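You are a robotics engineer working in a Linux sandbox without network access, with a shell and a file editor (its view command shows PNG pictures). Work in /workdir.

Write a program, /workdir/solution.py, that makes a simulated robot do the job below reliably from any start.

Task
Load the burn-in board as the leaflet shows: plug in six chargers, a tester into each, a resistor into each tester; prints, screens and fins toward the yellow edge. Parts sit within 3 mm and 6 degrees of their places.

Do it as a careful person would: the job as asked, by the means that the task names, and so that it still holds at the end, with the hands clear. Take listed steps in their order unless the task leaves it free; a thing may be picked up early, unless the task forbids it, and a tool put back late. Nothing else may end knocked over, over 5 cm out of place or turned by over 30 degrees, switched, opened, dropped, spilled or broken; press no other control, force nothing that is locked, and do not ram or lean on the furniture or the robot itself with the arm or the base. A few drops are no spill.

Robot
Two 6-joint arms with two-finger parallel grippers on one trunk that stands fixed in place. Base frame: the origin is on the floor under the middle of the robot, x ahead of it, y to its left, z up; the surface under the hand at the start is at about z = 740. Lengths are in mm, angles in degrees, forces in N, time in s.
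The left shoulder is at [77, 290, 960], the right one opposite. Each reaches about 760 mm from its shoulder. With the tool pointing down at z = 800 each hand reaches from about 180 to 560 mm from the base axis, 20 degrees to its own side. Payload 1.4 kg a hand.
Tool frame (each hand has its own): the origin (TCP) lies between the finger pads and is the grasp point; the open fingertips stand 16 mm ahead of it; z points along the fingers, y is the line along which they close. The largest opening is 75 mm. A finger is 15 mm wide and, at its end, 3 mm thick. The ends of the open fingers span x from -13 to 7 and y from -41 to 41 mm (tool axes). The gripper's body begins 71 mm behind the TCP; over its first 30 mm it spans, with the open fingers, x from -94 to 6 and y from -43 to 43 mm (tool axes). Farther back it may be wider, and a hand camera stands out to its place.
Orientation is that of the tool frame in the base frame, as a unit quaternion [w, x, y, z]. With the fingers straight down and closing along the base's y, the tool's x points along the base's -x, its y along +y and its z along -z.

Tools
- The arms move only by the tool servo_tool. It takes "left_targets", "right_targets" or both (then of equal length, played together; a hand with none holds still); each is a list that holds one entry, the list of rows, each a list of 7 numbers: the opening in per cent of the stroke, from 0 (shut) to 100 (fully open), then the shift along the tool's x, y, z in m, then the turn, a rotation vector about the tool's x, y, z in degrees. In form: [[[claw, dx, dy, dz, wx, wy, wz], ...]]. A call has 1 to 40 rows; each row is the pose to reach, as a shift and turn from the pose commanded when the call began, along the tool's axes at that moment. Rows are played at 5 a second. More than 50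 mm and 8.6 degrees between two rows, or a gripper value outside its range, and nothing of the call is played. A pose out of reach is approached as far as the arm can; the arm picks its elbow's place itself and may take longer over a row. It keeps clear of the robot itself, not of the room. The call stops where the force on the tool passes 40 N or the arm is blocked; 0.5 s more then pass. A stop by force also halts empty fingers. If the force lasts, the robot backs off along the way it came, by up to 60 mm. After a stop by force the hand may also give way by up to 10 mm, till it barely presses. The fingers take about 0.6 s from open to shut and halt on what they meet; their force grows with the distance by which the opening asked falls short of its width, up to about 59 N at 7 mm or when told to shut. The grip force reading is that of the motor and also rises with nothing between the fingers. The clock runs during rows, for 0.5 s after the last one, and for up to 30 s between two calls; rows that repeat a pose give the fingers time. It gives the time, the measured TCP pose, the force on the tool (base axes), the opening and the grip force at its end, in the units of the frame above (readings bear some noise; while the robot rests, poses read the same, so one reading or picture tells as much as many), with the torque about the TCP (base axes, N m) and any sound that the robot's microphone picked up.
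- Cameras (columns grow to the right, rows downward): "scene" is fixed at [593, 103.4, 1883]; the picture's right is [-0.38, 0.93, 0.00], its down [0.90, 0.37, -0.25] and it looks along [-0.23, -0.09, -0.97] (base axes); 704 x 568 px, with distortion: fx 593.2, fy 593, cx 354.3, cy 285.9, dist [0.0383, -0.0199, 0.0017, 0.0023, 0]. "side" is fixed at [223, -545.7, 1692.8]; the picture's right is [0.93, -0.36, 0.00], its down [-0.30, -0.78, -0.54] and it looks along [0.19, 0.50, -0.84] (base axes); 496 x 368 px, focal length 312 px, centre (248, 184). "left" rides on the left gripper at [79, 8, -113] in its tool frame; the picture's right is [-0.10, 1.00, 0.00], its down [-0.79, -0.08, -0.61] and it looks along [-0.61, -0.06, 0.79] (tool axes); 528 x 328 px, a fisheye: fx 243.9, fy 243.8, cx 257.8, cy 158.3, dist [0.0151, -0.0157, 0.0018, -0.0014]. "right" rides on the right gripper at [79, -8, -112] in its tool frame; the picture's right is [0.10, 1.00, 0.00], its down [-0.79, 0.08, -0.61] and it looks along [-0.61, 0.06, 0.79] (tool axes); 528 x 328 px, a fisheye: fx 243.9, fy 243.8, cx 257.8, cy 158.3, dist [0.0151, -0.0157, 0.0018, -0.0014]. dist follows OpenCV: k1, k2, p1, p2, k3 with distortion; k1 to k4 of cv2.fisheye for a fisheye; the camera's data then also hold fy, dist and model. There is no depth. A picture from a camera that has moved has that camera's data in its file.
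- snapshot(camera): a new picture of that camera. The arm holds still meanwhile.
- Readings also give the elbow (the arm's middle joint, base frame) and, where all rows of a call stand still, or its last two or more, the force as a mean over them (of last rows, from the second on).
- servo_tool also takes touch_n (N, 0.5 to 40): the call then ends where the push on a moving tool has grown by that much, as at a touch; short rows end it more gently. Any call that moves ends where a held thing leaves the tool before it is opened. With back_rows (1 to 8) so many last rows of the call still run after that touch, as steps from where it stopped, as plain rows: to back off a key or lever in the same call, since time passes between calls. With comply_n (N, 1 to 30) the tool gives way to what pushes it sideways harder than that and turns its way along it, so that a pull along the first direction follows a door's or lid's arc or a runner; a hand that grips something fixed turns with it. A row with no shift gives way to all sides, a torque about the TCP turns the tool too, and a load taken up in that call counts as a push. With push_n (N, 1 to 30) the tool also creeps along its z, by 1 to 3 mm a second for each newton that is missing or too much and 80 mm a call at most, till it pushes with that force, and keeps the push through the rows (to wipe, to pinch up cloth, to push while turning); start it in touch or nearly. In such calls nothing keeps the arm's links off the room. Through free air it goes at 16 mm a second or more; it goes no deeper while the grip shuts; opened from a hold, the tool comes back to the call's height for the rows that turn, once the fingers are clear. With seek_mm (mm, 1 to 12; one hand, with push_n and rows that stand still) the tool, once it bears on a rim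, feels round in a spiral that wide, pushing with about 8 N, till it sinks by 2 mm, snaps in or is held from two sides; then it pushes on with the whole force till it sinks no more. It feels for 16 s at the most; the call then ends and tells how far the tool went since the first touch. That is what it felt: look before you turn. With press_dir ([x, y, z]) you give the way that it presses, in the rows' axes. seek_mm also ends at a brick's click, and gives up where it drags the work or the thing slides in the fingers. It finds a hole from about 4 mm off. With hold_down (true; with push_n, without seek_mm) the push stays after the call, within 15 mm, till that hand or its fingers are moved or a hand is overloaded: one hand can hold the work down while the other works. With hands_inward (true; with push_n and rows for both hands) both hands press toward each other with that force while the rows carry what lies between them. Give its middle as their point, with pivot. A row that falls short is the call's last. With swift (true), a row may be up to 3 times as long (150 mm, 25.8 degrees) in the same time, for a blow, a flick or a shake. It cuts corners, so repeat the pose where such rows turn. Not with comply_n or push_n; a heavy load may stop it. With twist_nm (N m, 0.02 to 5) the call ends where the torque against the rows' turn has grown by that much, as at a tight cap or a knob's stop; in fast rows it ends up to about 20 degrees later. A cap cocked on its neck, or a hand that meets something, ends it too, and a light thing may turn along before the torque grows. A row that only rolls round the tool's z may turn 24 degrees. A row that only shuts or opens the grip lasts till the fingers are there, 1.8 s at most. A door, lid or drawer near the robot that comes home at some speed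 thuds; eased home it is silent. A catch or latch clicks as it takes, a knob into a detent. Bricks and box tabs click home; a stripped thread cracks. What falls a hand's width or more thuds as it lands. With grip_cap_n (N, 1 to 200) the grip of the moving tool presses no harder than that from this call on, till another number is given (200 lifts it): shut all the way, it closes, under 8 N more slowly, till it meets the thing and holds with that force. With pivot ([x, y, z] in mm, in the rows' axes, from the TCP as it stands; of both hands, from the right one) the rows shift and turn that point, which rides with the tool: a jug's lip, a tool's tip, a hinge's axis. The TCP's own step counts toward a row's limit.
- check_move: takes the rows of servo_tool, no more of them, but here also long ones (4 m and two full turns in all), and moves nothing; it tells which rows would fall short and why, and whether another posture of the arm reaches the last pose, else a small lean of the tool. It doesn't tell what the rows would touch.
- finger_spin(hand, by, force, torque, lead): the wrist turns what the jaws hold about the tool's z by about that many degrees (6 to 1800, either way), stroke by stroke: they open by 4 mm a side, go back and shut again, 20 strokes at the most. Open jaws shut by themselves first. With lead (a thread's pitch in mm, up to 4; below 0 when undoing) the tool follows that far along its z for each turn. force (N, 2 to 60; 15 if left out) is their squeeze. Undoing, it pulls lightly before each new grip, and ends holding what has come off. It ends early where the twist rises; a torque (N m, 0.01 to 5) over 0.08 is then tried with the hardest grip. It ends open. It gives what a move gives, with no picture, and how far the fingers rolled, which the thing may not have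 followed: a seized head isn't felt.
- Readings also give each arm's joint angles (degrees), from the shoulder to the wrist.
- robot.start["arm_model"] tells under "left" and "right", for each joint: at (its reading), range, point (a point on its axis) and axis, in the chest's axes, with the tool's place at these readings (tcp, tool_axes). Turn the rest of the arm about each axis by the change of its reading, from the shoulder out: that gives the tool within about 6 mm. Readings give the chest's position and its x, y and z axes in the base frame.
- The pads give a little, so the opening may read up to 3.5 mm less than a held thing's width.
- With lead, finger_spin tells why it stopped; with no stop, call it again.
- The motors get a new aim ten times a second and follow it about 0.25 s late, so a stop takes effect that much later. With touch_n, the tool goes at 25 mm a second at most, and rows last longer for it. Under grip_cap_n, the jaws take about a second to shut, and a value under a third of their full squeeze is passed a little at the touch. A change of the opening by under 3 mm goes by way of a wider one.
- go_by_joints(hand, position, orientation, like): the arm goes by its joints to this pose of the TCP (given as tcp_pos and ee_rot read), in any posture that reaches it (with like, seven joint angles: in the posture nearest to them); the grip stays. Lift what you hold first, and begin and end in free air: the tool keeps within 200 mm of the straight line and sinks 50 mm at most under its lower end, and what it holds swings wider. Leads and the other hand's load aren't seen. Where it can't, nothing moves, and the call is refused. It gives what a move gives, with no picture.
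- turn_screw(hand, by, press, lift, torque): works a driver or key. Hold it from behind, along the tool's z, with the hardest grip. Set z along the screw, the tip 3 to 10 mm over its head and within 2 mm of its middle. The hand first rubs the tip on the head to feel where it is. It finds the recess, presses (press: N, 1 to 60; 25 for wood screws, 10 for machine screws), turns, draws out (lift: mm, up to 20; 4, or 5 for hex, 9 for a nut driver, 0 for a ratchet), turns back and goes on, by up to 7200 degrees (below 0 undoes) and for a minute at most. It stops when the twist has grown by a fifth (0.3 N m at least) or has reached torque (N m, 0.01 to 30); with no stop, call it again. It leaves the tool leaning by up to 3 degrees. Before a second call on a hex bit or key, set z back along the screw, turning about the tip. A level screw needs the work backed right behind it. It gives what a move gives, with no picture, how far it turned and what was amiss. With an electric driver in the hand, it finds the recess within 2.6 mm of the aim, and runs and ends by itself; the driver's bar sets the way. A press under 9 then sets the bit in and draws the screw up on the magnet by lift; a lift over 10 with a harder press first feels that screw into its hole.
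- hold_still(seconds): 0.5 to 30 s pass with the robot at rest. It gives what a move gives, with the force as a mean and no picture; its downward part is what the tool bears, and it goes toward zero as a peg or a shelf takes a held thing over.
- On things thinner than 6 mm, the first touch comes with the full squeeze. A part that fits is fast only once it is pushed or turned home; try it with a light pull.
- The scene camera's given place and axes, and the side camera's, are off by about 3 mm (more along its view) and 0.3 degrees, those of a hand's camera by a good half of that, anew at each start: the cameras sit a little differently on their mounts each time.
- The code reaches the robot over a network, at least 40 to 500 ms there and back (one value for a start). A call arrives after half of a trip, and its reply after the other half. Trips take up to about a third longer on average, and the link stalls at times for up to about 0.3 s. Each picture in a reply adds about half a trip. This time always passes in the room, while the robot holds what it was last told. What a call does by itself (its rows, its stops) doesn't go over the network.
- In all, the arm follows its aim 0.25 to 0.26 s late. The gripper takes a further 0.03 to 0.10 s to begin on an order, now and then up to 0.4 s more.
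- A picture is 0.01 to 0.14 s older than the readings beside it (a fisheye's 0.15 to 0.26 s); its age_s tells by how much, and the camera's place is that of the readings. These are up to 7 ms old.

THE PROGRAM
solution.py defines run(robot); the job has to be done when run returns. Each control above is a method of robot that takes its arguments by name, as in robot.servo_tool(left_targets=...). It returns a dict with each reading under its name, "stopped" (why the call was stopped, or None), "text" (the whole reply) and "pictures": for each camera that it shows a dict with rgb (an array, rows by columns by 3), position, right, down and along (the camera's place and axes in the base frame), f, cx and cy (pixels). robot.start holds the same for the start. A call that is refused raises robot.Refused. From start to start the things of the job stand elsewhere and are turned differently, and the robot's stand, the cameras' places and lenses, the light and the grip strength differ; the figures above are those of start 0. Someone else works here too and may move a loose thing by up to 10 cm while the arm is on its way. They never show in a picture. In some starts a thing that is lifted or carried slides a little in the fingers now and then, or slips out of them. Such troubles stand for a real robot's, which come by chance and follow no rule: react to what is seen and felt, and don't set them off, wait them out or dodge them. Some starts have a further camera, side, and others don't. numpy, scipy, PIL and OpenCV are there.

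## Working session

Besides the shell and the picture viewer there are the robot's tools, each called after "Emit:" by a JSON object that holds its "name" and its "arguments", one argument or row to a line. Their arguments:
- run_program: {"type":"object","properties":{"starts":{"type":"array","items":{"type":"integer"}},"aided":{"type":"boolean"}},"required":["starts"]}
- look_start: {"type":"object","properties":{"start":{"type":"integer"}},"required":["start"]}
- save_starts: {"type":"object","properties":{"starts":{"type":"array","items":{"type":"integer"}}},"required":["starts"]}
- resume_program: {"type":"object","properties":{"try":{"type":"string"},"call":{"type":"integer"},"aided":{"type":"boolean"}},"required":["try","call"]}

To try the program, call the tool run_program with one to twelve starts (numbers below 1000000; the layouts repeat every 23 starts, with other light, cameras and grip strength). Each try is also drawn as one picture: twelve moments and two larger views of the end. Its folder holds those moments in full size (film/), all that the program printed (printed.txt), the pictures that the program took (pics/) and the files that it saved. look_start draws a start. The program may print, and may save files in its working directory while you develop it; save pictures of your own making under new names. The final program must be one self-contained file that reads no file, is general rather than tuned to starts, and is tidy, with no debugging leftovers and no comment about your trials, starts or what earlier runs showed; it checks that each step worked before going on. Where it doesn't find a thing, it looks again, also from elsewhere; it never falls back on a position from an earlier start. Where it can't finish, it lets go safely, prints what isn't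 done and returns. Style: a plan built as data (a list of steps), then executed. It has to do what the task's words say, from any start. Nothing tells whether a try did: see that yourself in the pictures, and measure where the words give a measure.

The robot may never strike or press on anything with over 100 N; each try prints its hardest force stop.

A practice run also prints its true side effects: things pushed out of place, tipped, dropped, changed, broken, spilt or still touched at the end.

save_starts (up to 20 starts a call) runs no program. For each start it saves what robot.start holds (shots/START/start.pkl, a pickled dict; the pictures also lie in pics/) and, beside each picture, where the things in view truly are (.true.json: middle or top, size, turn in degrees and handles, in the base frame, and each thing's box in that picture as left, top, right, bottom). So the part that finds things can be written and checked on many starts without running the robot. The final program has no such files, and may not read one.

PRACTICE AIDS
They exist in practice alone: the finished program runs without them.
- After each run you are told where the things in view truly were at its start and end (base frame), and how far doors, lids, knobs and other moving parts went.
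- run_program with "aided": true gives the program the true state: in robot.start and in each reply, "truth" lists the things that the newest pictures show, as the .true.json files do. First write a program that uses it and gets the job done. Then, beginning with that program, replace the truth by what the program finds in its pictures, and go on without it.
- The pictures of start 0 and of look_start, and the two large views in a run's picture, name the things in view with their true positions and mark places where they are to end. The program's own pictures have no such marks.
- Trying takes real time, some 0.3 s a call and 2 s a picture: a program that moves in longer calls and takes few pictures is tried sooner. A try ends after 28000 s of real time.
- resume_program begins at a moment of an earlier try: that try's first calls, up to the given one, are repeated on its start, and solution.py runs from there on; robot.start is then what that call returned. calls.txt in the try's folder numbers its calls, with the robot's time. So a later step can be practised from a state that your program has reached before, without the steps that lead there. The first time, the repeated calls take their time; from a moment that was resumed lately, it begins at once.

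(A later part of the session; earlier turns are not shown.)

```bash
cd /workdir && cat dev/job.py
```

```text
# ---------------------------------------------------------------- choosing grasps and ways

PITCHES = np.arange(18, 64, 3)
PITCH_COSTS = ((PITCHES - 30) / 40) ** 2


@dataclass
class Carry:
    """One arm takes a part, with the tool at a pose in the part's frame, and brings it to a place."""

    cost: float
    arm: Hand
    part: Part
    grasp: np.ndarray
    place: Place


def easiest(carries):
    return min(carries, key=lambda carry: carry.cost)


def pitched(pitch, turn=0):
    """The tool's orientation: pointing down, then pitched forward, then turned about the vertical."""
    return rot(turn * Z) @ rot(-pitch * Y) @ DOWN


def usual_grasps(part):
    return np.array([pose(part.spec.hold, pitched(pitch)) for pitch in PITCHES])


def opening_for(part, grasp):
    return abs(grasp[:3, 1]).round() @ part.spec.size + part.spec.room


def awkwardness(arm, tools, openings, obstacles):
    """How awkward poses of the tool are, for the arm's joints or for want of room: 0 is easy, over 1 is too much."""
    points = np.array([apply(tool, outline(opening)) for tool, opening in zip(tools, openings)])
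    room, tips = gaps(points, obstacles), outline(0)[:, 2] >= -30
    body = np.minimum(room, points[..., 2] - TABLE_Z)[:, ~tips].min(1)
    return np.max([arm.strain(tools), arm.strain(up(40) @ tools), 1.1 - body / 15, (2 - room[:, tips].min(1)) / 3], 0)


def grasp_costs(arm, part, place, grasps):
    """How awkward it is to handle a part at a place with each of these grasps; a loose part may cover the place."""
    T, costs = arm.where(place), np.full(len(grasps), np.inf)
    covered = clearance(apply(T, part.shape.edges['point']), moved(arm.frame(MAT), arm.world.items(MAT, part))) < 3
    tools = T @ grasps
    fair = (tools[:, 2, 2] < -0.4) & (abs(tools[:, 2, 1]) < 0.65)
    if fair.any() and (place is part.place or not covered):
        openings = [opening_for(part, grasp) for grasp in grasps[fair]]
        costs[fair] = awkwardness(arm, tools[fair], openings, arm.things(but=part))
    return costs + 2 * tools[:, 2, 1] ** 2 + covered


def route(arms, parts, goal):
    """The easiest carry of a seated part toward a socket: straight there, or to a seat where the other arm takes over."""
    grasps, carries = usual_grasps(parts[0]), []
    shelves = [place for place in arms[0].world.free_seats(parts[0]) if place.station == parts[0].spec.shelf]

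    def leg(arm, part, source, place):
        costs = np.maximum(*[grasp_costs(arm, part, end, grasps) for end in (source, place)]) + PITCH_COSTS
        return Carry(costs.min(), arm, part, grasps[costs.argmin()], place)

    for part, arm in product(parts, arms):
        carries.append(leg(arm, part, part.place, goal))
        for shelf in shelves if carries[-1].cost > 0.6 else ():
            carry = leg(arm, part, part.place, shelf)
            cost = max(carry.cost, leg(arm.other, part, shelf, goal).cost)
            carries.append(replace(carry, cost=max(cost + 0.1, 0.6 + 0.1 * cost)))
    return easiest(carries)


def clear_spot(obstacles, liked):
    spots = np.array([*liked, TABLE_Z]) + list(product(range(-60, 41, 20), range(-150, 151, 30), [0]))
    return max(spots, key=lambda spot: min(clearance(spot[None], obstacles), 100) - 0.3 * norm(spot[:2] - liked))


def places_on_mat(arm, part):
    """A part on each of its faces and turned every way, at a clear spot before each arm and one between them."""
    spots = [clear_spot(arm.things(but=part), liked) for liked in ([370, -270], [320, 0], [370, 270])]
    return [Place(MAT, inv(arm.frame(MAT)) @ pose(spot, rot(turn * Z)) @ stance)
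            for spot, stance, turn in product(spots, part.stances, range(0, 360, 30))]


def resting_place(arm, part, T):
    """The place of a part that is seen at about this pose: a seat, or flat on the mat, unless it leans on something."""
    for place in [part.last_place] * part.last_place.home + arm.world.free_seats(part):
        if (abs(untwist(inv(arm.where(place)) @ T)) < [14, 14, 5, 8, 8, 10]).all():
            return place
    if clearance(apply(T, part.shape.edges['point']), arm.things()) > 5:
        stance = max(part.stances, key=lambda stance: stance[2, :3] @ T[2, :3])
        turn = T[:3, :3] @ stance[:3, :3].T
        yaw = np.degrees(np.arctan2(turn[1, 0] - turn[0, 1], turn[0, 0] + turn[1, 1]))
        T = pose([*apply(T, part.middle)[:2], TABLE_Z], rot(yaw * Z)) @ stance
    return Place(MAT, inv(arm.frame(MAT)) @ T)


def regrasp(arms, part):
    """The first of the easiest carries that bring a loose part into a seat, if need be by way of its other faces."""
    turns, pitches = np.array(list(product(range(0, 360, 90), range(-180, 180, 5)))).T
    grasps = np.array([pose(part.middle, pitched(*angles)) @ up(part.spec.size[0] / 3 - 16.5) for angles in zip(pitches, turns)])
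    places = [part.place] + arms[0].world.free_seats(part) + places_on_mat(arms[0], part)
    costs = np.array([np.concatenate([grasp_costs(arm, part, place, grasps) for arm in arms]) for place in places])
    first, others = np.split(costs + 3 * costs ** 4, [1])
    for grasp in part.tried:
        first += np.tile(norm((grasps - grasp)[:, :3, :3], axis=(1, 2)) < 0.5, 2)
    to_go = np.array([np.inf if place.station == MAT else 0 for place in places[1:]])
    others[to_go == 0] += np.tile(np.where((turns == 0) & (pitches > 10), 0, np.inf), 2)
    for _ in range(5):
        onward = (others + to_go[:, None]).min(0) + 1.5
        to_go = np.minimum(to_go, (others + onward).min(1))
    hold = (first + onward).argmin()
    place = 1 + (others[:, hold] + to_go).argmin()
    TRACE('regrasp', (first + onward).min().round(2), costs[[0, place], hold])
    return Carry(costs[[0, place], hold].max(), arms[hold // len(grasps)], part, grasps[hold % len(grasps)], places[place])


def gate(arm, T, margin=30):
    """The easiest pose at travelling height from which the hand points at what lies under a working pose."""
    points, obstacles, gates = outline(round(arm.width)), arm.obstacles(), []
    tallest = max(apply(where, shape.corners)[:, 2].max() for shape, where in obstacles)
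    rise = tallest + margin + (arm.held.spec.hold[2] + arm.held.spec.plug if arm.held else 25) - T[2, 3]
    if rise < 10:
        return up(max(rise, 0)) @ T
    axis, turn, across = T[:3, 1], T[:3, :3], unit(np.cross(Z, T[:3, 3] - shoulder(arm.hand)))
    if axis @ across < 0.55:
        axis, turn = across, Rotation.align_vectors(-Z, turn[:, 2])[0].as_matrix() @ turn
    for lean, swing in product(range(-56, 41, 8), (0, -20, 20)):
        R = rot(swing * Z) @ rot(lean * axis) @ turn
        if R[2, 2] < -0.45:
            G = pose(T[:3, 3] - 30 * Z + R[:, 2] * (rise + 30) / R[2, 2], R)
            room = clearance(np.vstack([apply(way, points) for way in between(T, G, 25, 90)]), obstacles)
            steep = np.cross(axis, R[:, 2])[2] > -0.1
            cost = arm.strain(G) + max(1 - room / 15, 0) + max(3.4 - G[0, 3] / 100, 0) + 0.7 * steep
            gates.append((cost + (lean / 70) ** 2 + (swing / 40) ** 2, G))
    return min(gates, key=lambda found: found[0])[1]


def vantage(arm, spot, turn, back):
    """An easy pose from which the camera sees a spot from one side, with the tool drawn back by so much."""
    out = spot - shoulder(arm.hand)
    turn += np.degrees(np.arctan2(out[1], out[0]))
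    heights, pitches = np.array(list(product(range(45, 170, 20), range(0, 61, 10)))).T
    tools = np.array([pose(spot + height * Z, pitched(pitch, turn)) @ up(-back) for height, pitch in zip(heights, pitches)])
    costs = awkwardness(arm, up(-15) @ tools, [75] * len(tools), arm.obstacles())
    TRACE('vantage', costs.min().round(2))
    if costs.min() > 1.5:
        raise Trouble(f'the {arm.hand} camera cannot come near enough')
    return tools[np.argmin(costs ** 2 + heights / 200 + (pitches / 60) ** 2)]


# ---------------------------------------------------------------- handling

def fly(arm, goal):
    if not any(arm.move(*arm.crossing(gate(arm, arm.tool), goal)) for _ in range(2)):
        raise Trouble(f'the {arm.hand} arm is held up on its way')


def park(arm, aside=450):
    rest = pose([310, aside * SIDE[arm.hand], 980], pitched(15))
    if norm((arm.tool - rest)[:3, 3]) > 70:
        if arm.world.stations.keys() == SLOTS.keys():
            fly(arm, rest)
        else:
            arm.jump(inverse(arm.hand, rest))


def travel(arm, goal):
    park(arm.other)
    fly(arm, goal)


def back_off(arm):
    if not arm.held and not arm.opening:
        arm.fingers(arm.width + 14)
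    if arm.tool[2, 3] < TABLE_Z + 200:
        arm.reach(up(45) @ arm.tool, step=12)


def approach(arm, station, goal, opening=0, part=None, limit=np.inf):
    """Come down to a pose over a station, looking on the way that all is where it should be."""
    travel(arm, gate(arm, goal()))
    arm.opening = opening
    for legs in range(len(between(arm.tool, goal(), 130, 90)), -1, -1):
        missing = arm.look(station, part)
        if missing:
            raise Lost(station, *missing)
        if arm.strain(goal()) > limit:
            raise Trouble(f'the {arm.held.kind} has slid too far in the fingers')
        if legs:
            arm.move(arm.tool @ twist(untwist(inv(arm.tool) @ goal()) / legs))


def way_out(arm, part, tool):
    """The shift, up along the fingers' faces, that takes the tool's fingertips clear of a part between them."""
    rise = apply(arm.where(part), part.shape.corners)[:, 2].max() + (38 if part.station == MAT else 25) - tool[2, 3]
    way = Z - tool[2, 1] * tool[:3, 1]
    return way * max(rise, 42) / way[2]


def take_hold(arm, part, grasp):
    """Shut the fingers on a part."""
    station, opening, tcp = part.station, opening_for(part, grasp), np.zeros(3)

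    def goal():
        return arm.where(part) @ grasp

    def above():
        return pose(way_out(arm, part, goal())) @ goal()

    approach(arm, station, above, opening, part)
    TRACE('at', arm, 'above', above)
    if norm((arm.tool - above())[:2, 3]) > 7 or abs(untwist(arm.tool @ inv(above()))[3:]).max() > 3:
        arm.move(above())
        arm.look(station, part)
    arm.nudge(tcp, goal()[:3, 3], way_out(arm, part, goal()), 3.5)
    arm.reach(goal(), step=12)
    if part in arm.look(station, part) or norm((arm.tool - goal())[:3, 3]) > 9:
        TRACE('at', arm, 'down', goal)
        raise Lost(station, part)
    TRACE('at', arm, 'down', goal)
    arm.nudge(tcp, goal()[:3, 3], Z, 1.2)
    arm.fingers(0)
    if not 0.62 < arm.width / (opening - part.spec.room) < 1.12:
        TRACE('width', arm.width)
        raise Lost(station, part)
    TRACE('at', arm, 'shut', goal)


def leave(arm, part):
    arm.fingers(arm.width + part.spec.room - 1.5)
    arm.reach(pose(way_out(arm, part, arm.tool)) @ arm.tool, step=12)


def pick(arm, part, grasp):
    take_hold(arm, part, grasp)
    arm.look(part.station, part)
    arm.take_up(part)
    TRACE('picked', arm)
    arm.reach(up(part.spec.plug + 25) @ arm.tool)


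def release(arm, place):
    """Leave the held part at a place, and see that it stays."""
    arm.check_grip()
    part, arm.held = arm.held, None
    part.put(place)
    leave(arm, part)
    if part in arm.look(part.station, part):
        part.put(None, arm.where(part)[:3, 3])
        raise Trouble(f'the {part.kind} has not stayed where it was put')


def lay(arm, place, limit):
    """Set the held part down on the mat."""
    part = arm.held

    def goal():
        return arm.where(place) @ inv(arm.load)

    def miss():
        return apply(inv(arm.frame(MAT)) @ arm.tool @ arm.load, part.middle) - apply(place.pose, part.middle)

    approach(arm, MAT, lambda: up(35) @ goal(), limit=limit)
    arm.reach(up(2) @ goal())
    TRACE('at', arm, 'over', goal)
    arm.land(apply(arm.load, part.middle), miss()[2] + 5)
    arm.relax()
    TRACE('at', arm, 'laid', goal)
    release(arm, Place(MAT, pose(miss() * [1, 1, 0]) @ place.pose))


def set_aside(arm):
    """Lower the held part to a clear spot of the mat, as it hangs, and let go."""
    tool = pose(clear_spot(arm.things(), [370, 270 * SIDE[arm.hand]]), pitched(10))
    tool = up(TABLE_Z + 1 - apply(tool @ arm.load, arm.held.shape.corners)[:, 2].min()) @ tool
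    travel(arm, gate(arm, tool))
    arm.move(up(40) @ tool)
    arm.reach(tool, step=5)
    arm.fingers(arm.width + arm.lose_load().spec.room)
    arm.reach(up(60) @ arm.tool)


class Plugging:
    """Brings the held part's plug into a seat: lightly, or pressed home."""

    OFFSETS = (0.1, 0, -0.8, 0.8, 0, -1.5, 1.5, -2.3, 2.3, 0)

    def __init__(self, arm, place):
        self.arm, self.part, self.place = arm, arm.held, place

    def mouth(self):
        below = self.arm.world.on(self.place.station, self.place.slot)
        return self.arm.where(below[-1]) @ up(below[-1].spec.size[2]) if below else self.arm.where(self.place)

    def tip(self):
        return apply(self.arm.load, self.part.tip)

    def way(self):
        """The way that the plug goes when the shoulder alone lifts it by a mm."""
        way = self.arm.levers(self.tip())[:, 1]
        return way / way[2]

    def hover(self):
        return pose(4 * self.way()) @ self.mouth() @ pose(-self.part.tip) @ inv(self.arm.load)

    def miss(self):
        return untwist(inv(self.mouth()) @ self.arm.tool @ self.arm.load @ pose(self.part.tip))

    def aim(self, offset):
        """Hold the plug just over the mouth, offset in the direction that the camera judges least well."""
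        arm = self.arm
        for _ in range(5):
            miss = self.miss()
            if not 1.2 < miss[2] < 8.5 or norm(miss[:2]) > 8 or abs(miss[3:]).max() > 2.5:
                if miss[2] < 14:
                    arm.reach(up(18 - miss[2]) @ arm.tool)
                    arm.move(up(16) @ self.hover())
                arm.reach(self.hover(), step=5)
            aside = offset * np.cross(arm.tool[:3, 1], Z)
            arm.nudge(self.tip(), self.mouth()[:3, 3] + aside, self.way(), 0.45)
            arm.look(self.place.station)
            gap = apply(arm.tool, self.tip()) - self.mouth()[:3, 3] - aside
            TRACE('at', arm, 'hover', np.r_[(gap - self.way() * gap[2])[:2], self.miss()[2:]])
            if norm(gap - self.way() * gap[2]) < 0.7 and abs(self.miss()[3:]).max() < 3:
                break

    def enter(self):
        """Lower the plug, press it if it has found the mouth, and tell whether it is in."""
        arm, spec = self.arm, self.part.spec
        arm.land(arm.load[:3, 3], max(self.miss()[2], 0) + 2)
        arm.look(self.place.station)
        miss = self.miss()
        TRACE('at', arm, 'landed', miss)
        if norm(miss[:2]) > 6 or miss[2] > (-1.5 if norm(miss[:2]) < 2 else -4.5):
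            return False
        for force in spec.forces if self.place.home else (8,):
            if arm.snapped or force > 21 and not -spec.plug - 6 < self.miss()[2] < -3:
                break
            arm.press(arm.load[:3, 3], force)
            TRACE('at', arm, f'press {force}', self.miss())
        arm.relax()
        arm.look(self.place.station)
        TRACE('at', arm, 'seated', self.miss() - np.r_[self.part.tip, 0, 0, 0])
        miss = self.miss()
        return arm.snapped or norm(miss[:2]) < 6 and miss[2] < (0.8 - spec.plug if self.place.home else -3.5)

    def let_go(self):
        """In a tray the part sinks to its seat; left loosely in the board, it stands proud."""
        arm, place = self.arm, self.place
        if place.station == 'board' and not place.home:
            place = replace(place, pose=place.pose @ up(self.miss()[2] + self.part.spec.plug))
        release(arm, place)
        TRACE('play', self.part.play, place.pose[2, 3].round(1), 'snapped' if arm.snapped else 'NO SNAP' * place.home)

    def run(self, limit):
        approach(self.arm, self.place.station, lambda: up(20) @ self.hover(), limit=limit)
        self.arm.snapped = False
        for offset in self.OFFSETS:
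            self.aim(offset)
            if self.enter():
                return self.let_go()
            TRACE('AGAIN')
            self.arm.reach(up(18 - self.miss()[2]) @ self.arm.tool)
        raise Trouble(f'the {self.part.kind} does not enter')


def put(arm, place, limit=np.inf):
    """Bring the held part to a place, unless that strains the arm beyond the limit."""
    if place.station == MAT:
        lay(arm, place, limit)
    else:
        Plugging(arm, place).run(limit)


def views_of(arm, part, spot, back):
    """Look for a part at a spot, from two sides."""
    arm.opening = 75
    for turn in (-25, 25):
        goal = vantage(arm, spot, turn, back)
        travel(arm, gate(arm, goal))
        arm.move(goal)
        yield arm.view(part)


def misplacement(arm, part):
    """How far the middle of the part at the top of a stack is from its place."""
    for leaning in arm.world.on('board', part.place.slot)[1:]:
        leaning.spread = LEAN
    middle = up((part.spec.size[2] - part.spec.plug) / 2)
    local, cov, shares = inv(middle), np.diag(LEAN ** 2), []
    for pic, items in views_of(arm, part, np.append(arm.where(part)[:2, 3], TABLE_Z + 60), 120):
        frame = inv(pic.pose) @ arm.where(part.place) @ middle
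        fit, local = fit_item(pic, [items[0], (part.shape, frame), *items[1:]], 1, frame, local, cov, (5, 2.5, 1.5))
        cov, shares = fit.cov, shares + [fit.share]
        TRACE('lean', arm, part, fit, local @ middle)
    if max(shares) < 0.4:
        raise Lost('board', part)
    return arm.frame('board')[:3, :3] @ (local @ middle)[:3, 3]


def set_upright(arm, part, offset):
    """Take the top of a stack and push it toward its place, harder and harder, till the plugs have given way."""
    grasps, tcp, force = usual_grasps(part), np.zeros(3), np.zeros(3)
    take_hold(arm, part, grasps[np.argmin(grasp_costs(arm, part, part.place, grasps) + PITCH_COSTS)])
    arm.look('board')
    ahead = arm.tool[0, 3] - offset[0] - 0.3 * np.tanh(offset[0])
    if offset[2] > 1.8:
        arm.press(tcp, part.spec.forces[1])
    slack = arm.slack
    for _ in range(16):
        miss = [ahead, arm.where(part.place)[1, 3]] - arm.tool[:2, 3]
        if abs(miss).max() < 0.6 or (abs(force) > [15, 7, 1]).any():
            break
        force[:2] += np.sign(miss) * (abs(miss) > 0.5) * [1.2, 0.6]
        arm.play([slack + arm.bearing(tcp, force)] * 2)
        arm.look('board')
        TRACE('drag', miss.round(1), force[:2], np.degrees(arm.tool[2, 1]).round(1))
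    arm.relax()
    leave(arm, part)


def inspect(arm, part, spot, first):
    """Tell whether a part that has gone astray is at a spot."""
    views = list(views_of(arm, part, spot, 30))
    T = PoseSearch(views, first, part.shape, part.middle, spot).run()
    TRACE('searched', arm, part, spot, views, T)
    if T is not None:
        part.put(resting_place(arm, part, T))
    return bool(part.place)


# ---------------------------------------------------------------- the job

class Job:
    def __init__(self, robot):
        self.robot, self.world = robot, World()
        self.cameras = [camera for camera in ('scene', 'side') if camera in robot.start['pictures']]
        self.first = {}    # each camera's overview before anything is touched
        self.arms = left, right = [Hand(robot, hand, self.world) for hand in SIDE]
        left.other, right.other = right, left

    def nearest_arm(self, spot):
        return min(self.arms, key=lambda arm: norm(spot - shoulder(arm.hand)))

    def picture(self, camera):
        return Picture(self.robot.snapshot(camera=camera)['pictures'][camera])

    def pictures(self):
        """The whole table from each fixed camera: with the arms out of the way, then with them elsewhere."""
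        for aside, camera in product((450, 170), self.cameras):
            for arm in self.arms:
                park(arm, aside)
            yield camera, self.picture(camera)

    def survey(self, *stations):
        """Find where stations stand."""
        wanted = list(stations)
        for _, pic in self.pictures():
            for station in list(wanted):
                T, cost = find_on_table(pic, self.world.items(station))
                TRACE('found', station, untwist(T)[[0, 1, 5]], cost)
                if cost < 0.52:
                    wanted.remove(station)
                    self.world.stations[station] = T
                    for arm in self.arms:
                        arm.calibration.forget(station)
            if not wanted:
                return
        raise Trouble(f'no camera finds the {wanted[0]}')

    def search(self, part):
        """Find a part that has gone astray: at what is odd on the table, or where it was last."""
        tried, part.searches = [], part.searches + 1
        for camera, pic in self.pictures():
            spots = Overview(pic, self.world.everything()).new_spots(self.first[camera], part.lost_at)
            for spot in [*spots[:2], np.append(part.lost_at[:2], TABLE_Z + 20), *spots[2:]]:
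                arm = self.nearest_arm(spot)
                if 240 < spot[0] < 700 and all(norm(spot - other) > 15 for other in tried):
                    tried.append(spot)
                    with self.coping(arm):
                        if inspect(arm, part, spot, self.first['scene']):
                            return
        print(f'a {part.kind} is not found')

    def look_again(self, lost, arm):
        """A loose part that is missed has gone astray, and so has a seated one the second time; else its tray has moved."""
        astray = [part for part in lost.parts if part.missed or part.station == MAT]
        for part in lost.parts:
            part.missed = True
        for part in astray:
            part.put(None, arm.where(part)[:3, 3])
        if not astray:
            self.survey(lost.station)

    @contextmanager
    def coping(self, arm):
        """Where something goes wrong, say so, back off and look again."""
        try:
            yield
        except Trouble as trouble:
            print(trouble)
            TRACE('trouble', self, arm, trouble)
            with suppress(Trouble):
                back_off(arm)
                if isinstance(trouble, Lost):
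                    self.look_again(trouble, arm)

    def prepare(self):
        for arm in self.arms:
            park(arm)
            arm.find_fingers()
        self.survey(*SLOTS)
        self.first = {camera: Overview(self.picture(camera), self.world.everything()) for camera in self.cameras}

    def calibrate(self, hand, kind, sockets):
        """Look at the nearest tray and along the board, so that the arm's errors are known before it touches anything."""
        arm, part = self.arms[list(SIDE).index(hand)], self.world.on(KINDS[kind].tray)[1]
        grasps = up(35) @ usual_grasps(part)
        for place, liked in zip([part.place] * 2 + [seat('charger', 'board', k) for k in sockets], (20, 42, 28, 44)):
            for pitch in (liked, 35, 50):
                with self.coping(arm):
                    costs = grasp_costs(arm, part, place, grasps) + ((PITCHES - pitch) / 40) ** 2
                    travel(arm, gate(arm, arm.where(place) @ grasps[costs.argmin()], 45))
                    arm.look(place.station)
                    break
            else:
                raise Trouble(f'the {hand} arm does not find its bearings')

    def next_carry(self, kind, socket):
        """Loose parts are cleared first, if they are easy to take; of seated ones, those that are in front."""
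        loose = [regrasp(self.arms, part) for part in self.world.on(MAT) if len(part.tried) < 10]
        if loose and easiest(loose).cost < 1:
            return easiest(loose)
        carries = [carry for carry in loose if carry.part.kind == kind]
        waiting = self.world.waiting(kind)
        if waiting:
            waiting = [part for part in waiting if part.station != part.spec.tray] or waiting
            front = min(part.place.pose[0, 3] for part in waiting)
            waiting = [part for part in waiting if part.place.pose[0, 3] == front]
            waiting = [part for part in waiting if kind == 'tester' and part.place.slot == socket and not loose] or waiting
            carries.append(route(self.arms, waiting, seat(kind, 'board', socket, home=True)))
        if not carries or easiest(carries).cost > 2.5:
            raise Trouble(f'no {kind} can be brought to socket {socket + 1}')
        return easiest(carries)

    def carry_out(self, carry):
        """If the part can't be brought to its place, it goes to a free seat, or else onto the mat."""
        arm, part = carry.arm, carry.part
        TRACE('route', carry)
        if part.station == MAT:
            part.tried.append(carry.grasp)
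        with self.coping(arm):
            pick(arm, part, carry.grasp)
            put(arm, carry.place, max(1, carry.cost + 0.3))
        if arm.held:
            seats = {place: grasp_costs(arm, part, place, inv(arm.load)[None])[0] for place in self.world.free_seats(part)}
            for place in sorted(seats, key=seats.get)[:2]:
                if arm.held and seats[place] < 1.3:
                    with self.coping(arm):
                        put(arm, place)
        if arm.held:
            with self.coping(arm):
                set_aside(arm)

    def load(self, kind, socket):
        """Fill a socket up to a part of this kind."""
        for _ in range(14):
            for part in self.world.astray():
                if part.searches < (1 if self.world.waiting(part.kind) else 2):
                    self.search(part)
            lacking = self.world.lacking(socket)
            if kind not in lacking:
                return
            self.carry_out(self.next_carry(lacking[0], socket))
        raise Trouble(f'socket {socket + 1} does not take a {kind}')

    def check(self, socket):
        """Make up for what a socket still lacks, and see that its stack stands upright: the plugs have play."""
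        for corrections_left in reversed(range(5)):
            self.load('resistor', socket)
            top = self.world.on('board', socket)[-1]
            arm = self.nearest_arm(self.arms[0].where(top)[:3, 3])
            with self.coping(arm):
                offset = misplacement(arm, top)
                if norm(offset) < (1.8 if corrections_left > 2 else 2.3):
                    return
                if corrections_left:
                    set_upright(arm, top, offset)
        raise Trouble(f'not done: the stack in socket {socket + 1} is not seen to stand upright')

    def finish(self):
        for arm in self.arms:
            with self.coping(arm):
                if arm.held:
                    set_aside(arm)
                park(arm)
        for socket in range(6):
            for kind in self.world.lacking(socket):
                print(f'not done: the {kind} of socket {socket + 1}')


PLAN = [(Job.prepare,),
        (Job.calibrate, 'right', 'resistor', (5, 3)),
        (Job.calibrate, 'left', 'charger', (0, 2)),
        *[(Job.load, 'charger', socket) for socket in reversed(range(6))],
        *[(Job.load, 'tester', socket) for socket in range(6)],
        *[(Job.load, 'resistor', socket) for socket in range(6)],
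        *[(Job.check, socket) for socket in reversed(range(6))]]


def run(robot):
    job = Job(robot)
    for step, *arguments in PLAN:
        TRACE('step', job, step, arguments)
        try:
            step(job, *arguments)
        except Trouble as trouble:
            print(trouble)
            if step in (Job.prepare, Job.calibrate) or any(arm.held for arm in job.arms):
                break
    job.finish()
```

```bash
cd /workdir && cat dev/x6.py dev/dr.sh dev/final.py dev/full.py dev/mk.sh
```

```text
def main(robot):
    job=restore('039_start229/s935',robot)
    for p in job.world.on('board'):
        if p.kind=='resistor': p.place.pose[2,3]=133.5
    with job.coping(job.arms[0]): job.check(1)
    for slot,off in ((2,(4,2.5)),(3,(-4,2.5)),(0,(3,-2.5)),(4,(0,-3))):
        arm=job.arms[slot>2]; part=job.world.on('board',slot)[-1]; print('X',slot,off)
        with job.coping(arm):
            where=arm.where; arm.where=lambda t:pose([0,off[1]*(t is part.place),0])@where(t)
            try: set_upright(arm,part,np.r_[-off[0],0,0.])
            finally: del arm.where
            job.check(slot)
freeze0=freeze
def freeze(a):
    w=a.__dict__.pop('where',None); s=freeze0(a)
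    if w: a.where=w
    return s
grep -h "^X\|Error\|LEAN\|TROUB\|^drag" /workdir/runs/$1*/printed.txt | tr -s ' ' | sed 's/ sd.*TRUE//' | awk '/^drag/{if(!n)f=$0; n++; d=$0; next} {if(n) print n, f, d; n=0; if(/LEAN/ && (++k%2)) next; print}' | cut -c1-130
"""Build the clean solution.py (or the given file) from the parts."""
import re,sys,ast
out=sys.argv[1] if len(sys.argv)>1 else '/workdir/solution.py'
src=''.join(open(f'/workdir/dev/{n}.py').read() for n in 'base kin vis geo arm job'.split())
src=re.sub(r'(?m)^ *TRACE\(.*\n','',src); src=re.sub(r'\n{4,}','\n\n\n',src)
tree=ast.parse(src); open(out,'w').write(src)
print('lines',src.count('\n'),'long',[(i+1,len(l)) for i,l in enumerate(src.split('\n')) if len(l)>130])
words=re.findall(r'\w+',re.sub(r'""".*?"""|#[^\n]*','',src,flags=re.S))
for n in ast.walk(tree):
    if isinstance(n,(ast.FunctionDef,ast.ClassDef)) and words.count(n.name)<2 and n.name!='__init__': print('UNUSED',n.name)
    if isinstance(n,ast.Name) and isinstance(n.ctx,ast.Store) and words.count(n.id)<2: print('UNUSED',n.id)
    if isinstance(n,ast.Attribute) and isinstance(n.ctx,ast.Store) and not any(isinstance(m,ast.Attribute) and m.attr==n.attr and isinstance(m.ctx,ast.Load) for m in ast.walk(tree)): print('UNREAD',n.attr)
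    if isinstance(n,ast.FunctionDef):
        names=[m for m in ast.walk(n) if isinstance(m,ast.Name)]; read={m.id for m in names if isinstance(m.ctx,ast.Load)}
        for v in ({m.id for m in names}|{a.arg for a in n.args.args})-read-{'_','self'}: print('LOCAL',n.name,v)
def main(robot):
    real_run(robot)
cd /workdir; cat dev/base.py dev/kin.py dev/vis.py dev/geo.py dev/arm.py dev/job.py dev/exp.py dev/$1.py > solution.py; python3 dev/chk.py solution.py
```

```bash
cd /workdir && cat dev/arm.py
```

```text
# ---------------------------------------------------------------- what is known of the table

PLAY = np.array([0.4, 0.4, 0.1, 0.7, 1.0, 2.0])     # of a part in its seat
LEAN = np.array([3, 2, 2, 2, 4, 2.0])               # of a part in a stack that may lean
CREEP = np.array([0.4, 0.2, 0.4, 0.5, 1.0, 0.5])    # of a part that is held firmly
SLIDE = np.array([5, 0.5, 5, 1, 10, 2.0])           # of a part that slides in the fingers
SHOVE = np.array([5, 5, 3, 2, 2, 6.0])              # of a loose part between two pictures


class Trouble(Exception):
    """A step cannot go on as planned."""


class Lost(Trouble):
    """A station, or some of its parts, are not where they were."""

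    def __init__(self, station, *parts):
        super().__init__(f'a {parts[0].kind} is not where it was' if parts else f'the camera does not find the {station}')
        self.station, self.parts = station, parts


@dataclass(eq=False)
class Place:
    """Where a part rests: in a slot of a station, or loose on the mat, whose frame is the board's."""

    station: str
    pose: np.ndarray
    slot: int = None
    home: bool = False    # pressed in where it belongs


def seat(kind, station, slot, home=False):
    return Place(station, pose([*SLOTS[station][slot], KINDS[kind].levels[station]]), slot, home)


class Part:
    def __init__(self, kind, slot):
        self.kind, self.spec, self.shape = kind, KINDS[kind], SHAPES[kind]
        self.middle, self.tip = self.spec.size[2] / 2 * Z, -self.spec.plug * Z
        self.tried = []    # the grasps that were tried on it as it lay loose
        self.put(seat(kind, self.spec.tray, slot))

    def put(self, place, lost_at=None):
        """With no place, the part is held, or it went astray at the given point."""
        self.place, self.station, self.home = place, place and place.station, bool(place and place.home)
        self.last_place, self.lost_at = place or self.last_place, lost_at
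        self.missed, self.searches = False, 0
        self.play, self.spread = np.zeros(6), PLAY
        if (self.kind, self.station) == ('resistor', 'board'):
            self.spread = PLAY * [2.5, 2, 1, 1.4, 1.4, 1]
        elif self.station == 'board' and not self.home:
            self.spread = PLAY * [1, 1, 10, 1, 1, 1]

    @property
    def pose(self):
        return self.place.pose @ twist(self.play)

    @property
    def stances(self):
        """The poses in which it rests on level ground, with its middle over the origin: on any side but its plug."""
        hull = ConvexHull(self.shape.corners - self.middle).equations
        faces = [hull[(hull[:, :3] @ side / -hull[:, 3]).argmax()] for side in (X, -X, Y, -Y, Z)]
        return [pose(-face[3] * Z, Rotation.align_vectors(-Z, face[:3])[0].as_matrix()) @ pose(-self.middle) for face in faces]


class World:
    def __init__(self):
        self.stations = {}
        self.parts = [Part(kind, slot) for kind in KINDS for slot in range(6)]

    def on(self, station, slot=None):
        """The parts on a station, or in one of its slots from the lowest up."""
        return [part for part in self.parts if part.station == station and slot in (None, part.place.slot)]

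    def waiting(self, kind):
        return [part for part in self.parts if part.kind == kind and part.station in SLOTS and not part.home]

    def astray(self):
        return [part for part in self.parts if part.lost_at is not None]

    def lacking(self, socket):
        """The kinds of part that a socket still needs, from the lowest up."""
        return [kind for kind in KINDS if not any(part.home and part.kind == kind for part in self.on('board', socket))]

    def items(self, station, but=None):
        parts = [(part.shape, part.pose) for part in self.on(station) if part is not but]
        return parts if station == MAT else [(SHAPES[station], np.eye(4))] + parts

    def everything(self):
        frames = {**self.stations, MAT: self.stations['board']}
        return [item for station, frame in frames.items() for item in moved(frame, self.items(station))]

    def free_seats(self, part):
        return [seat(part.kind, station, slot) for station in dict.fromkeys([part.spec.shelf, part.spec.tray])
                for slot in range(6) if not self.on(station, slot)]


class Calibration:
    """Learns from the hand's pictures how an arm's true pose differs from its readings (a Kalman filter).

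    It holds each joint's error, a further error near the present posture, the tool's error, a shift of the whole arm,
    and how each station is shifted from where the scene camera saw it.
    """

    JOINTS, LOCAL, TOOL, ARM = slice(0, 6), slice(6, 12), slice(12, 18), slice(18, 21)
    STATIONS = {name: slice(21 + 6 * k, 27 + 6 * k) for k, name in enumerate(SLOTS)}
    LOCAL_SPREAD = np.array([0.3, 0.3, 0.4, 0.5, 0.5, 0.5])
    STATION_SPREAD = np.array([6, 6, 0.5, 0.05, 0.05, 1.5])
    SPREAD = np.r_[[1, 1.5, 2, 4, 3, 5], LOCAL_SPREAD, [2, 2, 2, 0.5, 0.5, 0.5], [15, 10, 5], np.tile(STATION_SPREAD, len(SLOTS))]
    NOISE = np.diag([0.01] * 3 + [0.005] * 3)

    def __init__(self, hand):
        self.hand, self.last = hand, np.zeros(6)
        self.x, self.cov = np.zeros(len(self.SPREAD)), np.diag(self.SPREAD ** 2)

    def memory(self, q):
        return np.exp(-norm(q - self.last, axis=-1, keepdims=True) / 40)

    def offsets(self, q):
        return self.x[self.JOINTS] + self.memory(q) * self.x[self.LOCAL]

    def tool(self, q):
        return pose(self.x[self.ARM]) @ forward(self.hand, q + self.offsets(q))[0] @ twist(self.x[self.TOOL])

    def joints(self, T):
        q = true = inverse(self.hand, pose(-self.x[self.ARM]) @ T @ inv(twist(self.x[self.TOOL])))
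        for _ in range(3):
            q = true - self.offsets(q)
        return q

    def shift(self, station):
        return twist(self.x[self.STATIONS[station]])

    def forget(self, station):
        k = self.STATIONS[station]
        self.x[k] = self.cov[k] = self.cov[:, k] = 0
        self.cov[k, k] = np.diag(self.STATION_SPREAD ** 2)

    def loosen(self, station, spread):
        """Allow that a tray has been moved; the board is bolted down."""
        if station != 'board':
            k = self.STATIONS[station]
            self.cov[k, k] += np.diag(spread) ** 2

    def slopes(self, q, station, frame):
        T, J = forward(self.hand, q + self.offsets(q))
        J = np.vstack([np.radians(T[:3, :3].T @ J[:3]), T[:3, :3].T @ J[3:]])
        H = np.zeros((6, len(self.x)))
        H[:, self.JOINTS], H[:, self.LOCAL], H[:, self.TOOL], H[:3, self.ARM] = J, J, np.eye(6), T[:3, :3].T
        H[:, self.STATIONS[station]] = -adjoint(inv(self.tool(q)) @ frame)
        return H

    def arrive(self, q, station, frame):
        """Pass on to a new posture, and tell how unsure the tool's pose in the station is there."""
        self.loosen(station, self.STATION_SPREAD / 10)
        keep = np.ones(len(self.x))
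        keep[self.LOCAL] = kept = self.memory(q)
        self.x, self.cov, self.last = keep * self.x, np.outer(keep, keep) * self.cov, q
        self.cov[self.LOCAL, self.LOCAL] += np.diag(self.LOCAL_SPREAD ** 2) * (1.3 - kept ** 2)
        H = self.slopes(q, station, frame)
        return np.sqrt(np.diag(H @ self.cov @ H.T))

    def learn(self, q, station, frame, seen, cov):
        H, news, noise = self.slopes(q, station, frame), untwist(inv(self.tool(q)) @ frame @ seen), cov + self.NOISE
        if news @ inv(H @ self.cov @ H.T + noise) @ news > 40:
            TRACE('surprise', station, news)
            self.loosen(station, [30, 30, 0, 0, 0, 15])
        gain = self.cov @ H.T @ inv(H @ self.cov @ H.T + noise)
        self.x, self.cov = self.x + gain @ news, self.cov - gain @ H @ self.cov
        self.cov = (self.cov + self.cov.T) / 2


# ---------------------------------------------------------------- one arm

class Arm:
    """Moves an arm to true poses, although its joints are soft and stick: each joint is given an aim of its own."""

    STIFFNESS = np.array([80, 80, 80, 18, 18, 18])    # N m per radian
    SAG = np.array([0, -0.2, -0.2, 0, 0, 0])
    BASE, SHOULDER = np.eye(6)[:2]

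    def __init__(self, robot, hand):
        self.robot, self.hand, self.other = robot, hand, None
        self.opening, self.snapped = 75.0, False
        self.take(robot.start)
        self.aim, self.aim_known = self.motors, False
        self.mount = self.given_mount = inv(self.reading) @ Picture(robot.start['pictures'][hand]).pose
        self.calibration = Calibration(hand)
        self.breakaway = np.full((2, 2), 2.0)    # the lead that frees each of two wrist joints, either way
        self.held = self.held_width = None

    def take(self, reply):
        turn = Rotation.from_quat(np.roll(reply[self.hand + '_ee_rot'], -1))
        self.reading = pose(reply[self.hand + '_tcp_pos'], turn.as_matrix())
        self.width = reply[self.hand + '_grip_width']
        self.snapped |= 'snap' in str(reply.get('heard'))
        TRACE('heard', self, reply)
        return reply

    @property
    def motors(self):
        return inverse(self.hand, self.reading)

    @property
    def q(self):
        """The links' angles: the motors', less the play and the give of the gears."""
        q = self.motors
        lead = self.aim - q
        return q - self.BASE * (0.13 * np.tanh(lead[0] / 0.1) + 0.12 * lead[0]) - self.SHOULDER * 0.07 * lead[1]

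    @property
    def slack(self):
        """The aim at which no joint is strained and the base joint rests against one side of its play."""
        q = self.q
        return q + self.BASE * np.copysign(0.42, self.aim[0] - q[0])

    @property
    def tool(self):
        return self.calibration.tool(self.q)

    def levers(self, point):
        """How far a point of the tool goes for a degree of each joint."""
        J = forward(self.hand, self.q + self.calibration.offsets(self.q))[1]
        return np.radians(J[:3] + np.cross(J[3:].T, self.tool[:3, :3] @ point).T)

    def strain(self, T):
        """How near a pose is to the ends of the arm's reach and joints, or to the trunk: 0 is easy, over 1 is too near."""
        q = self.calibration.joints(T)
        elbow = np.minimum(q, inverse(self.hand, T))[..., 2]
        spare = np.minimum(np.delete(q - JOINT_MIN, 2, axis=-1).min(-1), (JOINT_MAX - q).min(-1))
        camera, inward = (T @ self.mount)[..., :2, 3], -SIDE[self.hand] * q[..., 0]
        room = np.minimum(norm(camera - shoulder(self.hand)[:2], axis=-1), norm(camera, axis=-1) - 50)
        return np.max([((-25 - elbow) / 35) ** 3, 1.25 - spare / 20, (170 - room) / 45, (inward - 55) / 10], 0).clip(0)

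    @staticmethod
    def friction(q):
        """How far each joint trails its aim."""
        return np.array([0.6, 0.6 + 0.025 * max(q[1], 0), 1.0, 1.3, 1.2, 0.7])

    def lose_load(self):
        part, self.held = self.held, None
        part.put(None, self.tool[:3, 3])
        return part

    def check_grip(self):
        if self.held and self.width < self.held_width / 2:
            raise Trouble(f'the {self.lose_load().kind} has slipped out')

    def jump(self, q):
        """Command joint angles outright; this also settles what the command is after a stop."""
        T = forward(self.hand, q)[0]
        turn = np.roll(Rotation.from_matrix(T[:3, :3]).as_quat(), 1)
        try:
            reply = self.take(self.robot.go_by_joints(hand=self.hand, position=T[:3, 3].tolist(), orientation=turn.tolist()))
        except self.robot.Refused:
            TRACE('REFUSED')
            return
        self.aim, self.aim_known = (self.motors, False) if reply['stopped'] else (q, True)

    def play(self, aims):
        """Play joint aims as rows; tell whether all were reached."""
        if not self.aim_known:
            self.jump(self.aim)
        aims, path = np.clip(aims, JOINT_MIN, JOINT_MAX), [forward(self.hand, self.aim)[0]]
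        for q in aims:
            path += between(path[-1], forward(self.hand, q)[0], 45, 7.5)
        for first in range(1, len(path), 40):
            shifts = [untwist(inv(path[first - 1]) @ T) / np.repeat([1000, 1], 3) for T in path[first:first + 40]]
            rows = [[float(self.opening / 0.75), *shift.tolist()] for shift in shifts]
            reply = self.take(self.robot.servo_tool(**{self.hand + '_targets': [rows]}))
            if reply['stopped'] or 'out of reach' in reply['text']:
                TRACE('STOP', reply['stopped'] or reply['text'].split('out of reach')[1][:130])
                reply = self.robot.hold_still(seconds=0.8)
                for arm in (self, self.other):
                    arm.take(reply)
                    arm.aim, arm.aim_known = arm.motors, False
                self.check_grip()
                return False
        self.aim = aims[-1]
        return True

    def move(self, *goals, step=35):
        """Go straight through true poses, each joint's aim leading by as much as its friction holds it back.

        Where the joints' errors change quickly, as they do near full stretch, go slowly, or the arm strays.
        """
        T, last, aims = self.tool, self.q, []
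        lean, errors = np.sign(self.aim[0] - last[0]), [inverse(self.hand, T) - last]
        for goal in goals:
            way = between(T, goal, step, 5)
            for T in way:
                q = self.calibration.joints(T)
                errors.append(inverse(self.hand, T) - q)
                sense = np.clip((q - last) * len(way) / 0.3, -1, 1)
                lean = np.sign(sense[0]) if abs(sense[0]) > 0.3 else lean
                sense[0] = lean * max(abs(sense[0]), 0.7)
                rows = 1 + int(max(abs(q - last).max() / 8, abs(errors[-1] - errors[-2]).max() / 0.8))
                aims += list(np.linspace(last, q, rows + 1)[1:] + self.SAG + self.friction(q) * sense)
                last = q
        return self.play(aims + aims[-1:] * 2)

    def crossing(self, start, goal):
        """Poses on the line between two, turned the way that keeps the wrist within its range."""
        ends = self.calibration.joints(start), self.calibration.joints(goal)
        n = 2 + int(abs(ends[1] - ends[0])[3:].max() / 45)
        points, postures = np.linspace(start[:3, 3], goal[:3, 3], n), np.linspace(*ends, n)
        return [start] + [pose(p, self.calibration.tool(q)[:3, :3]) for p, q in zip(points, postures)][1:-1] + [goal]

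    def reach(self, goal, step=10):
        """Go up or down to a pose, stopping rather short of it, and make up the height with the shoulder."""
        sense = np.sign(goal[2, 3] - self.tool[2, 3])
        self.move(up(2 - 2 * sense) @ goal, step=step)
        for _ in range(3):
            short = goal[2, 3] - self.tool[2, 3]
            if short * sense < 2.5 + sense:
                break
            self.play([self.aim + self.SHOULDER * np.clip(short, -8, 15) / self.levers(np.zeros(3))[2, 1]] * 2)

    def nudge(self, point, target, way, tolerance, pulses=8):
        """Pulse the wrist until a point of the tool lies on the line through the target along the given way."""
        flat = np.c_[np.eye(2), -way[:2] / way[2]]
        for _ in range(pulses):
            miss = flat @ (target - apply(self.tool, point))
            if norm(miss) < tolerance:
                break
            levers, slack = flat @ self.levers(point)[:, 3:5], self.slack
            wanted = np.clip(inv(levers) @ miss, -2, 2)
            wanted *= abs(wanted) * norm(levers, axis=0) > 0.6 * tolerance
            case = [0, 1], (wanted > 0).astype(int)
            pulse = np.sign(wanted) * self.breakaway[case] + 1.1 * wanted + 0.5 * np.tanh(wanted / 0.6)
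            self.play([slack + np.r_[0, 0, 0, turn, 0] for turn in (pulse, wanted, wanted)])
            got = inv(levers) @ (miss - flat @ (target - apply(self.tool, point)))
            short = (wanted - got) * np.sign(wanted) / (abs(wanted) + abs(got) + 0.1)
            self.breakaway[case] = np.clip(self.breakaway[case] + 0.4 * short, 1.2, 3.2)

    def bearing(self, point, force):
        """How far the joints' aims must lead for a point of the tool to push with this force."""
        return np.degrees(force @ np.degrees(self.levers(point)) / 1000 / self.STIFFNESS)

    def land(self, point, sink):
        """Lower a point of the tool by about so many mm with the shoulder alone, and bear down lightly."""
        q = self.slack
        lowered = self.SHOULDER * (self.friction(q)[1] - sink / self.levers(point)[2, 1])
        self.play([q + lowered * k for k in (0.7, 0.85, 1, 1.1)]
                  + [q + lowered + self.bearing(point, -force * Z) for force in (3, 4.2, 5, 5)])

    def press(self, point, force):
        """Bear down for a second, and ease off."""
        self.play([self.slack + self.bearing(point, -force * k * Z) for k in (0.6, 0.85, 1, 1, 1, 1, 1, 1, 0.05, 0.05)])

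    def relax(self):
        self.play([self.slack])

    def fingers(self, opening):
        self.opening = min(opening, 75)
        self.play([self.slack] * 4)


class Hand(Arm):
    """An arm with its camera, which tells where the tool is among the things and how a part lies in the fingers."""

    def __init__(self, robot, hand, world):
        super().__init__(robot, hand)
        self.world = world
        self.grip = self.load = None    # the held part's pose in the tool: as it came to lie, and as last seen
        self.skin = self.last_picture = None

    def frame(self, station):
        station = 'board' if station == MAT else station
        return self.world.stations[station] @ self.calibration.shift(station)

    def where(self, thing):
        """The pose of a part or a place, as this arm reckons it."""
        return self.frame(thing.station) @ thing.pose

    def things(self, first=MAT, but=None):
        """All that stands on the table, beginning with one station."""
        return [item for station in dict.fromkeys([first, *self.world.stations, MAT])
                for item in moved(self.frame(station), self.world.items(station, but))]

    def obstacles(self):
        """All that stands on the table, and the parts that have gone astray where they stood last."""
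        return self.things() + [(part.shape, self.where(part.last_place)) for part in self.world.astray()]

    def scene(self, first, tool, but=None):
        """All that the camera may see with the tool at this pose: the gripper, its load, one station, the rest."""
        own = [(gripper(self.width), np.eye(4))] + ([(self.held.shape, self.load)] if self.held else [])
        return moved(inv(self.mount), own + moved(inv(tool), self.things(first, but)))

    def picture(self):
        """A picture taken after the arm has come to rest. Its given pose is a reading too, kept in step with the others."""
        for _ in range(3):
            pic, before = Picture(self.robot.snapshot(camera=self.hand)['pictures'][self.hand]), self.reading
            self.reading = pic.pose @ inv(self.given_mount)
            change = untwist(inv(before) @ self.reading)
            if norm(change[:3]) < 2:
                self.given_mount = twist(change / 10) @ self.given_mount
                break
        return pic

    def find_fingers(self):
        """Learn from the fingers' edges how the camera sits on its mount."""
        T = inv(self.mount)
        spread = [1.5, 1.5, 2.5, 0.2, 0.2, 0.2]
        fit, T = fit_item(self.picture(), [(gripper(self.width), T)], 0, np.eye(4), T, spread, (6, 4, 2))
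        TRACE('fingers', fit.x.round(1), round(fit.share, 2))
        if fit.share > 0.5:
            self.mount = inv(T)

    def fit_station(self, pic, station, tool, wanted, reaches):
        """Fit the tool's pose in a station: first with its parts as last seen, then with each part free in its seat."""
        parts = self.world.on(station)
        plays = np.ravel([part.play for part in parts])

        def place(x):
            blocks = (x if len(x) > 6 else np.r_[x, plays]).reshape(-1, 6)
            T, placed = inv(tool @ twist(blocks[0])), []
            for k, local in enumerate([np.eye(4)] + [part.place.pose @ twist(b) for part, b in zip(parts, blocks[1:])]):
                slopes = np.eye(6, len(x), 6 * k)
                slopes[:, :6] = -adjoint(inv(T @ local))
                placed.append((inv(self.mount) @ T @ local, slopes))
            return placed

        items, spread = self.scene(station, self.frame(station) @ tool), [8, 8, 8, 3, 3, 3]
        rigid = fit_edges(pic, items, wanted, place, spread, (6, 3))
        spread = np.concatenate([spread] + [part.spread for part in parts])
        return fit_edges(pic, items, wanted, place, spread, reaches, np.r_[rigid.x, plays])

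    def locate(self, pic, station, widenings=(0, 1, 3, 6), least=0):
        """Learn where the tool is in a station, searching ever more widely; return the parts that don't show."""
        q, frame, parts = self.q, self.frame(station), self.world.on(station)
        doubt = self.calibration.arrive(q, station, frame)
        expected, best = inv(frame) @ self.tool, None
        wanted = np.arange(1 + len(parts)) + (2 if self.held else 1)
        for widen in widenings:
            tool, wide = expected, (min(doubt[:3].max(), 10) + 2 * widen, min(doubt[3:].max(), 4) + widen / 2)
            for spread in (wide, (3, 1.5)) if widen else ():
                items = self.scene(station, frame @ tool)
                tool = tool @ inv(fit_colours(pic, items, wanted, inv(self.mount), np.repeat(spread, 3)))
            fit = self.fit_station(pic, station, tool, wanted, (7, 4, 2.5, 1.5) if widen == 1 else (2.5, 1.5))
            TRACE('look', self, pic, station, tool, fit, widen)
            tool = tool @ twist(fit.x[:6])
            likely = (abs(untwist(inv(expected) @ tool)) < 3 * doubt + np.repeat([14, 6], 3)).all()
            if likely and fit.share > 0.55 and fit.worth > (best.worth if best else least):
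                best, seen = fit, tool
                missing = [part for part, good, count in zip(parts, fit.good[1:], fit.count[1:])
                           if count > 25 and good < 0.3 * count]
                enough = 0.8 if doubt.max() > 5 and not widen else 0.68
                if fit.good[0] >= 0.6 * fit.count[0] and fit.share > enough and (widen or not missing):
                    break
        if not best:
            raise Lost(station)
        self.calibration.learn(q, station, frame, seen, best.cov[:6, :6])
        for part, play in zip(parts, best.x[6:].reshape(-1, 6)):
            if part not in missing:
                part.play = play
        return missing

    def take_bearings(self, pic):
        """Away from the stations, learn where the tool is from those that show well."""
        for station in self.world.stations:
            edges = apply(inv(self.tool @ self.mount) @ self.frame(station), SHAPES[station].edges['point'])
            if pic.shows(edges).mean() > 0.5:
                with suppress(Lost):
                    self.locate(pic, station, (0, 1), 25)

    def take_up(self, part):
        """The fingers have shut on a part: note from the last picture how it lies in them."""
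        self.grip = self.load = inv(self.tool) @ self.where(part)
        self.held, self.held_width = part, self.width
        part.put(None)
        self.skin = Skin(self.last_picture, self.scene(MAT, self.tool), 1)

    def track_load(self, pic):
        """Find the held part anew, since it may have slid in the fingers, and tell whether it shows."""
        items, frame = self.scene(MAT, self.tool), inv(self.mount)
        fit, load = fit_item(pic, items, 1, frame, self.grip, CREEP, (1.5, 1.5))
        if fit.share < 0.72 or (abs(fit.x) > 1.5 * CREEP).any():
            by_skin = self.skin.find(pic, frame, self.load, 2 * SLIDE)
            for start, spread in ((by_skin, SLIDE * [0.4, 1, 0.4, 1, 0.4, 1]), (self.load, SLIDE)):
                slid, grip = fit_item(pic, items, 1, frame, start, spread, (2.5, 2, 1.5))
                TRACE('slid?', round(fit.share, 2), round(slid.share, 2), untwist(grip @ inv(self.load)))
                if slid.share > max(fit.share + 0.05, 0.35):
                    fit, load, self.grip = slid, grip, grip
        TRACE('load', fit)
        if fit.share > 0.35:
            self.load = load
        return fit.share > 0.35

    def track_loose(self, pic, part):
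        """Find a loose part anew, and tell whether it is there."""
        frame = pose(apply(self.where(part), part.middle))
        local, items = inv(frame) @ self.where(part), self.scene(MAT, self.tool)
        seen_from = inv(self.tool @ self.mount) @ frame
        items.insert(1, items.pop(1 + self.world.on(MAT).index(part)))
        starts = local, fit_colours(pic, items, [1], seen_from, SHOVE) @ local
        fit, local = max((fit_item(pic, items, 1, seen_from, start, SHOVE, (4, 2.5, 1.5)) for start in starts),
                         key=lambda found: found[0].worth)
        TRACE('loose', self, pic, part, fit, frame @ local)
        if fit.share > 0.35:
            part.put(Place(MAT, inv(self.frame(MAT)) @ frame @ local))
        return fit.share > 0.35

    def look(self, station, part=None):
        """Learn from a new picture where the tool, its load and a part to be picked are; return the parts that don't show."""
        self.check_grip()
        pic = self.last_picture = self.picture()
        if station == MAT:
            self.take_bearings(pic)
            missing = [part] if part and not self.track_loose(pic, part) else []
        else:
            missing = self.locate(pic, station)
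        if self.held and not self.track_load(pic) and station != MAT:
            raise Trouble(f'the {self.held.kind} does not show between the fingers')
        return missing

    def view(self, part):
        """A new picture, posed as this arm reckons, and all that should show in it besides a part."""
        self.look(part.station or MAT)
        self.last_picture.pose = self.tool @ self.mount
        return self.last_picture, self.scene(MAT, self.tool, part)
```

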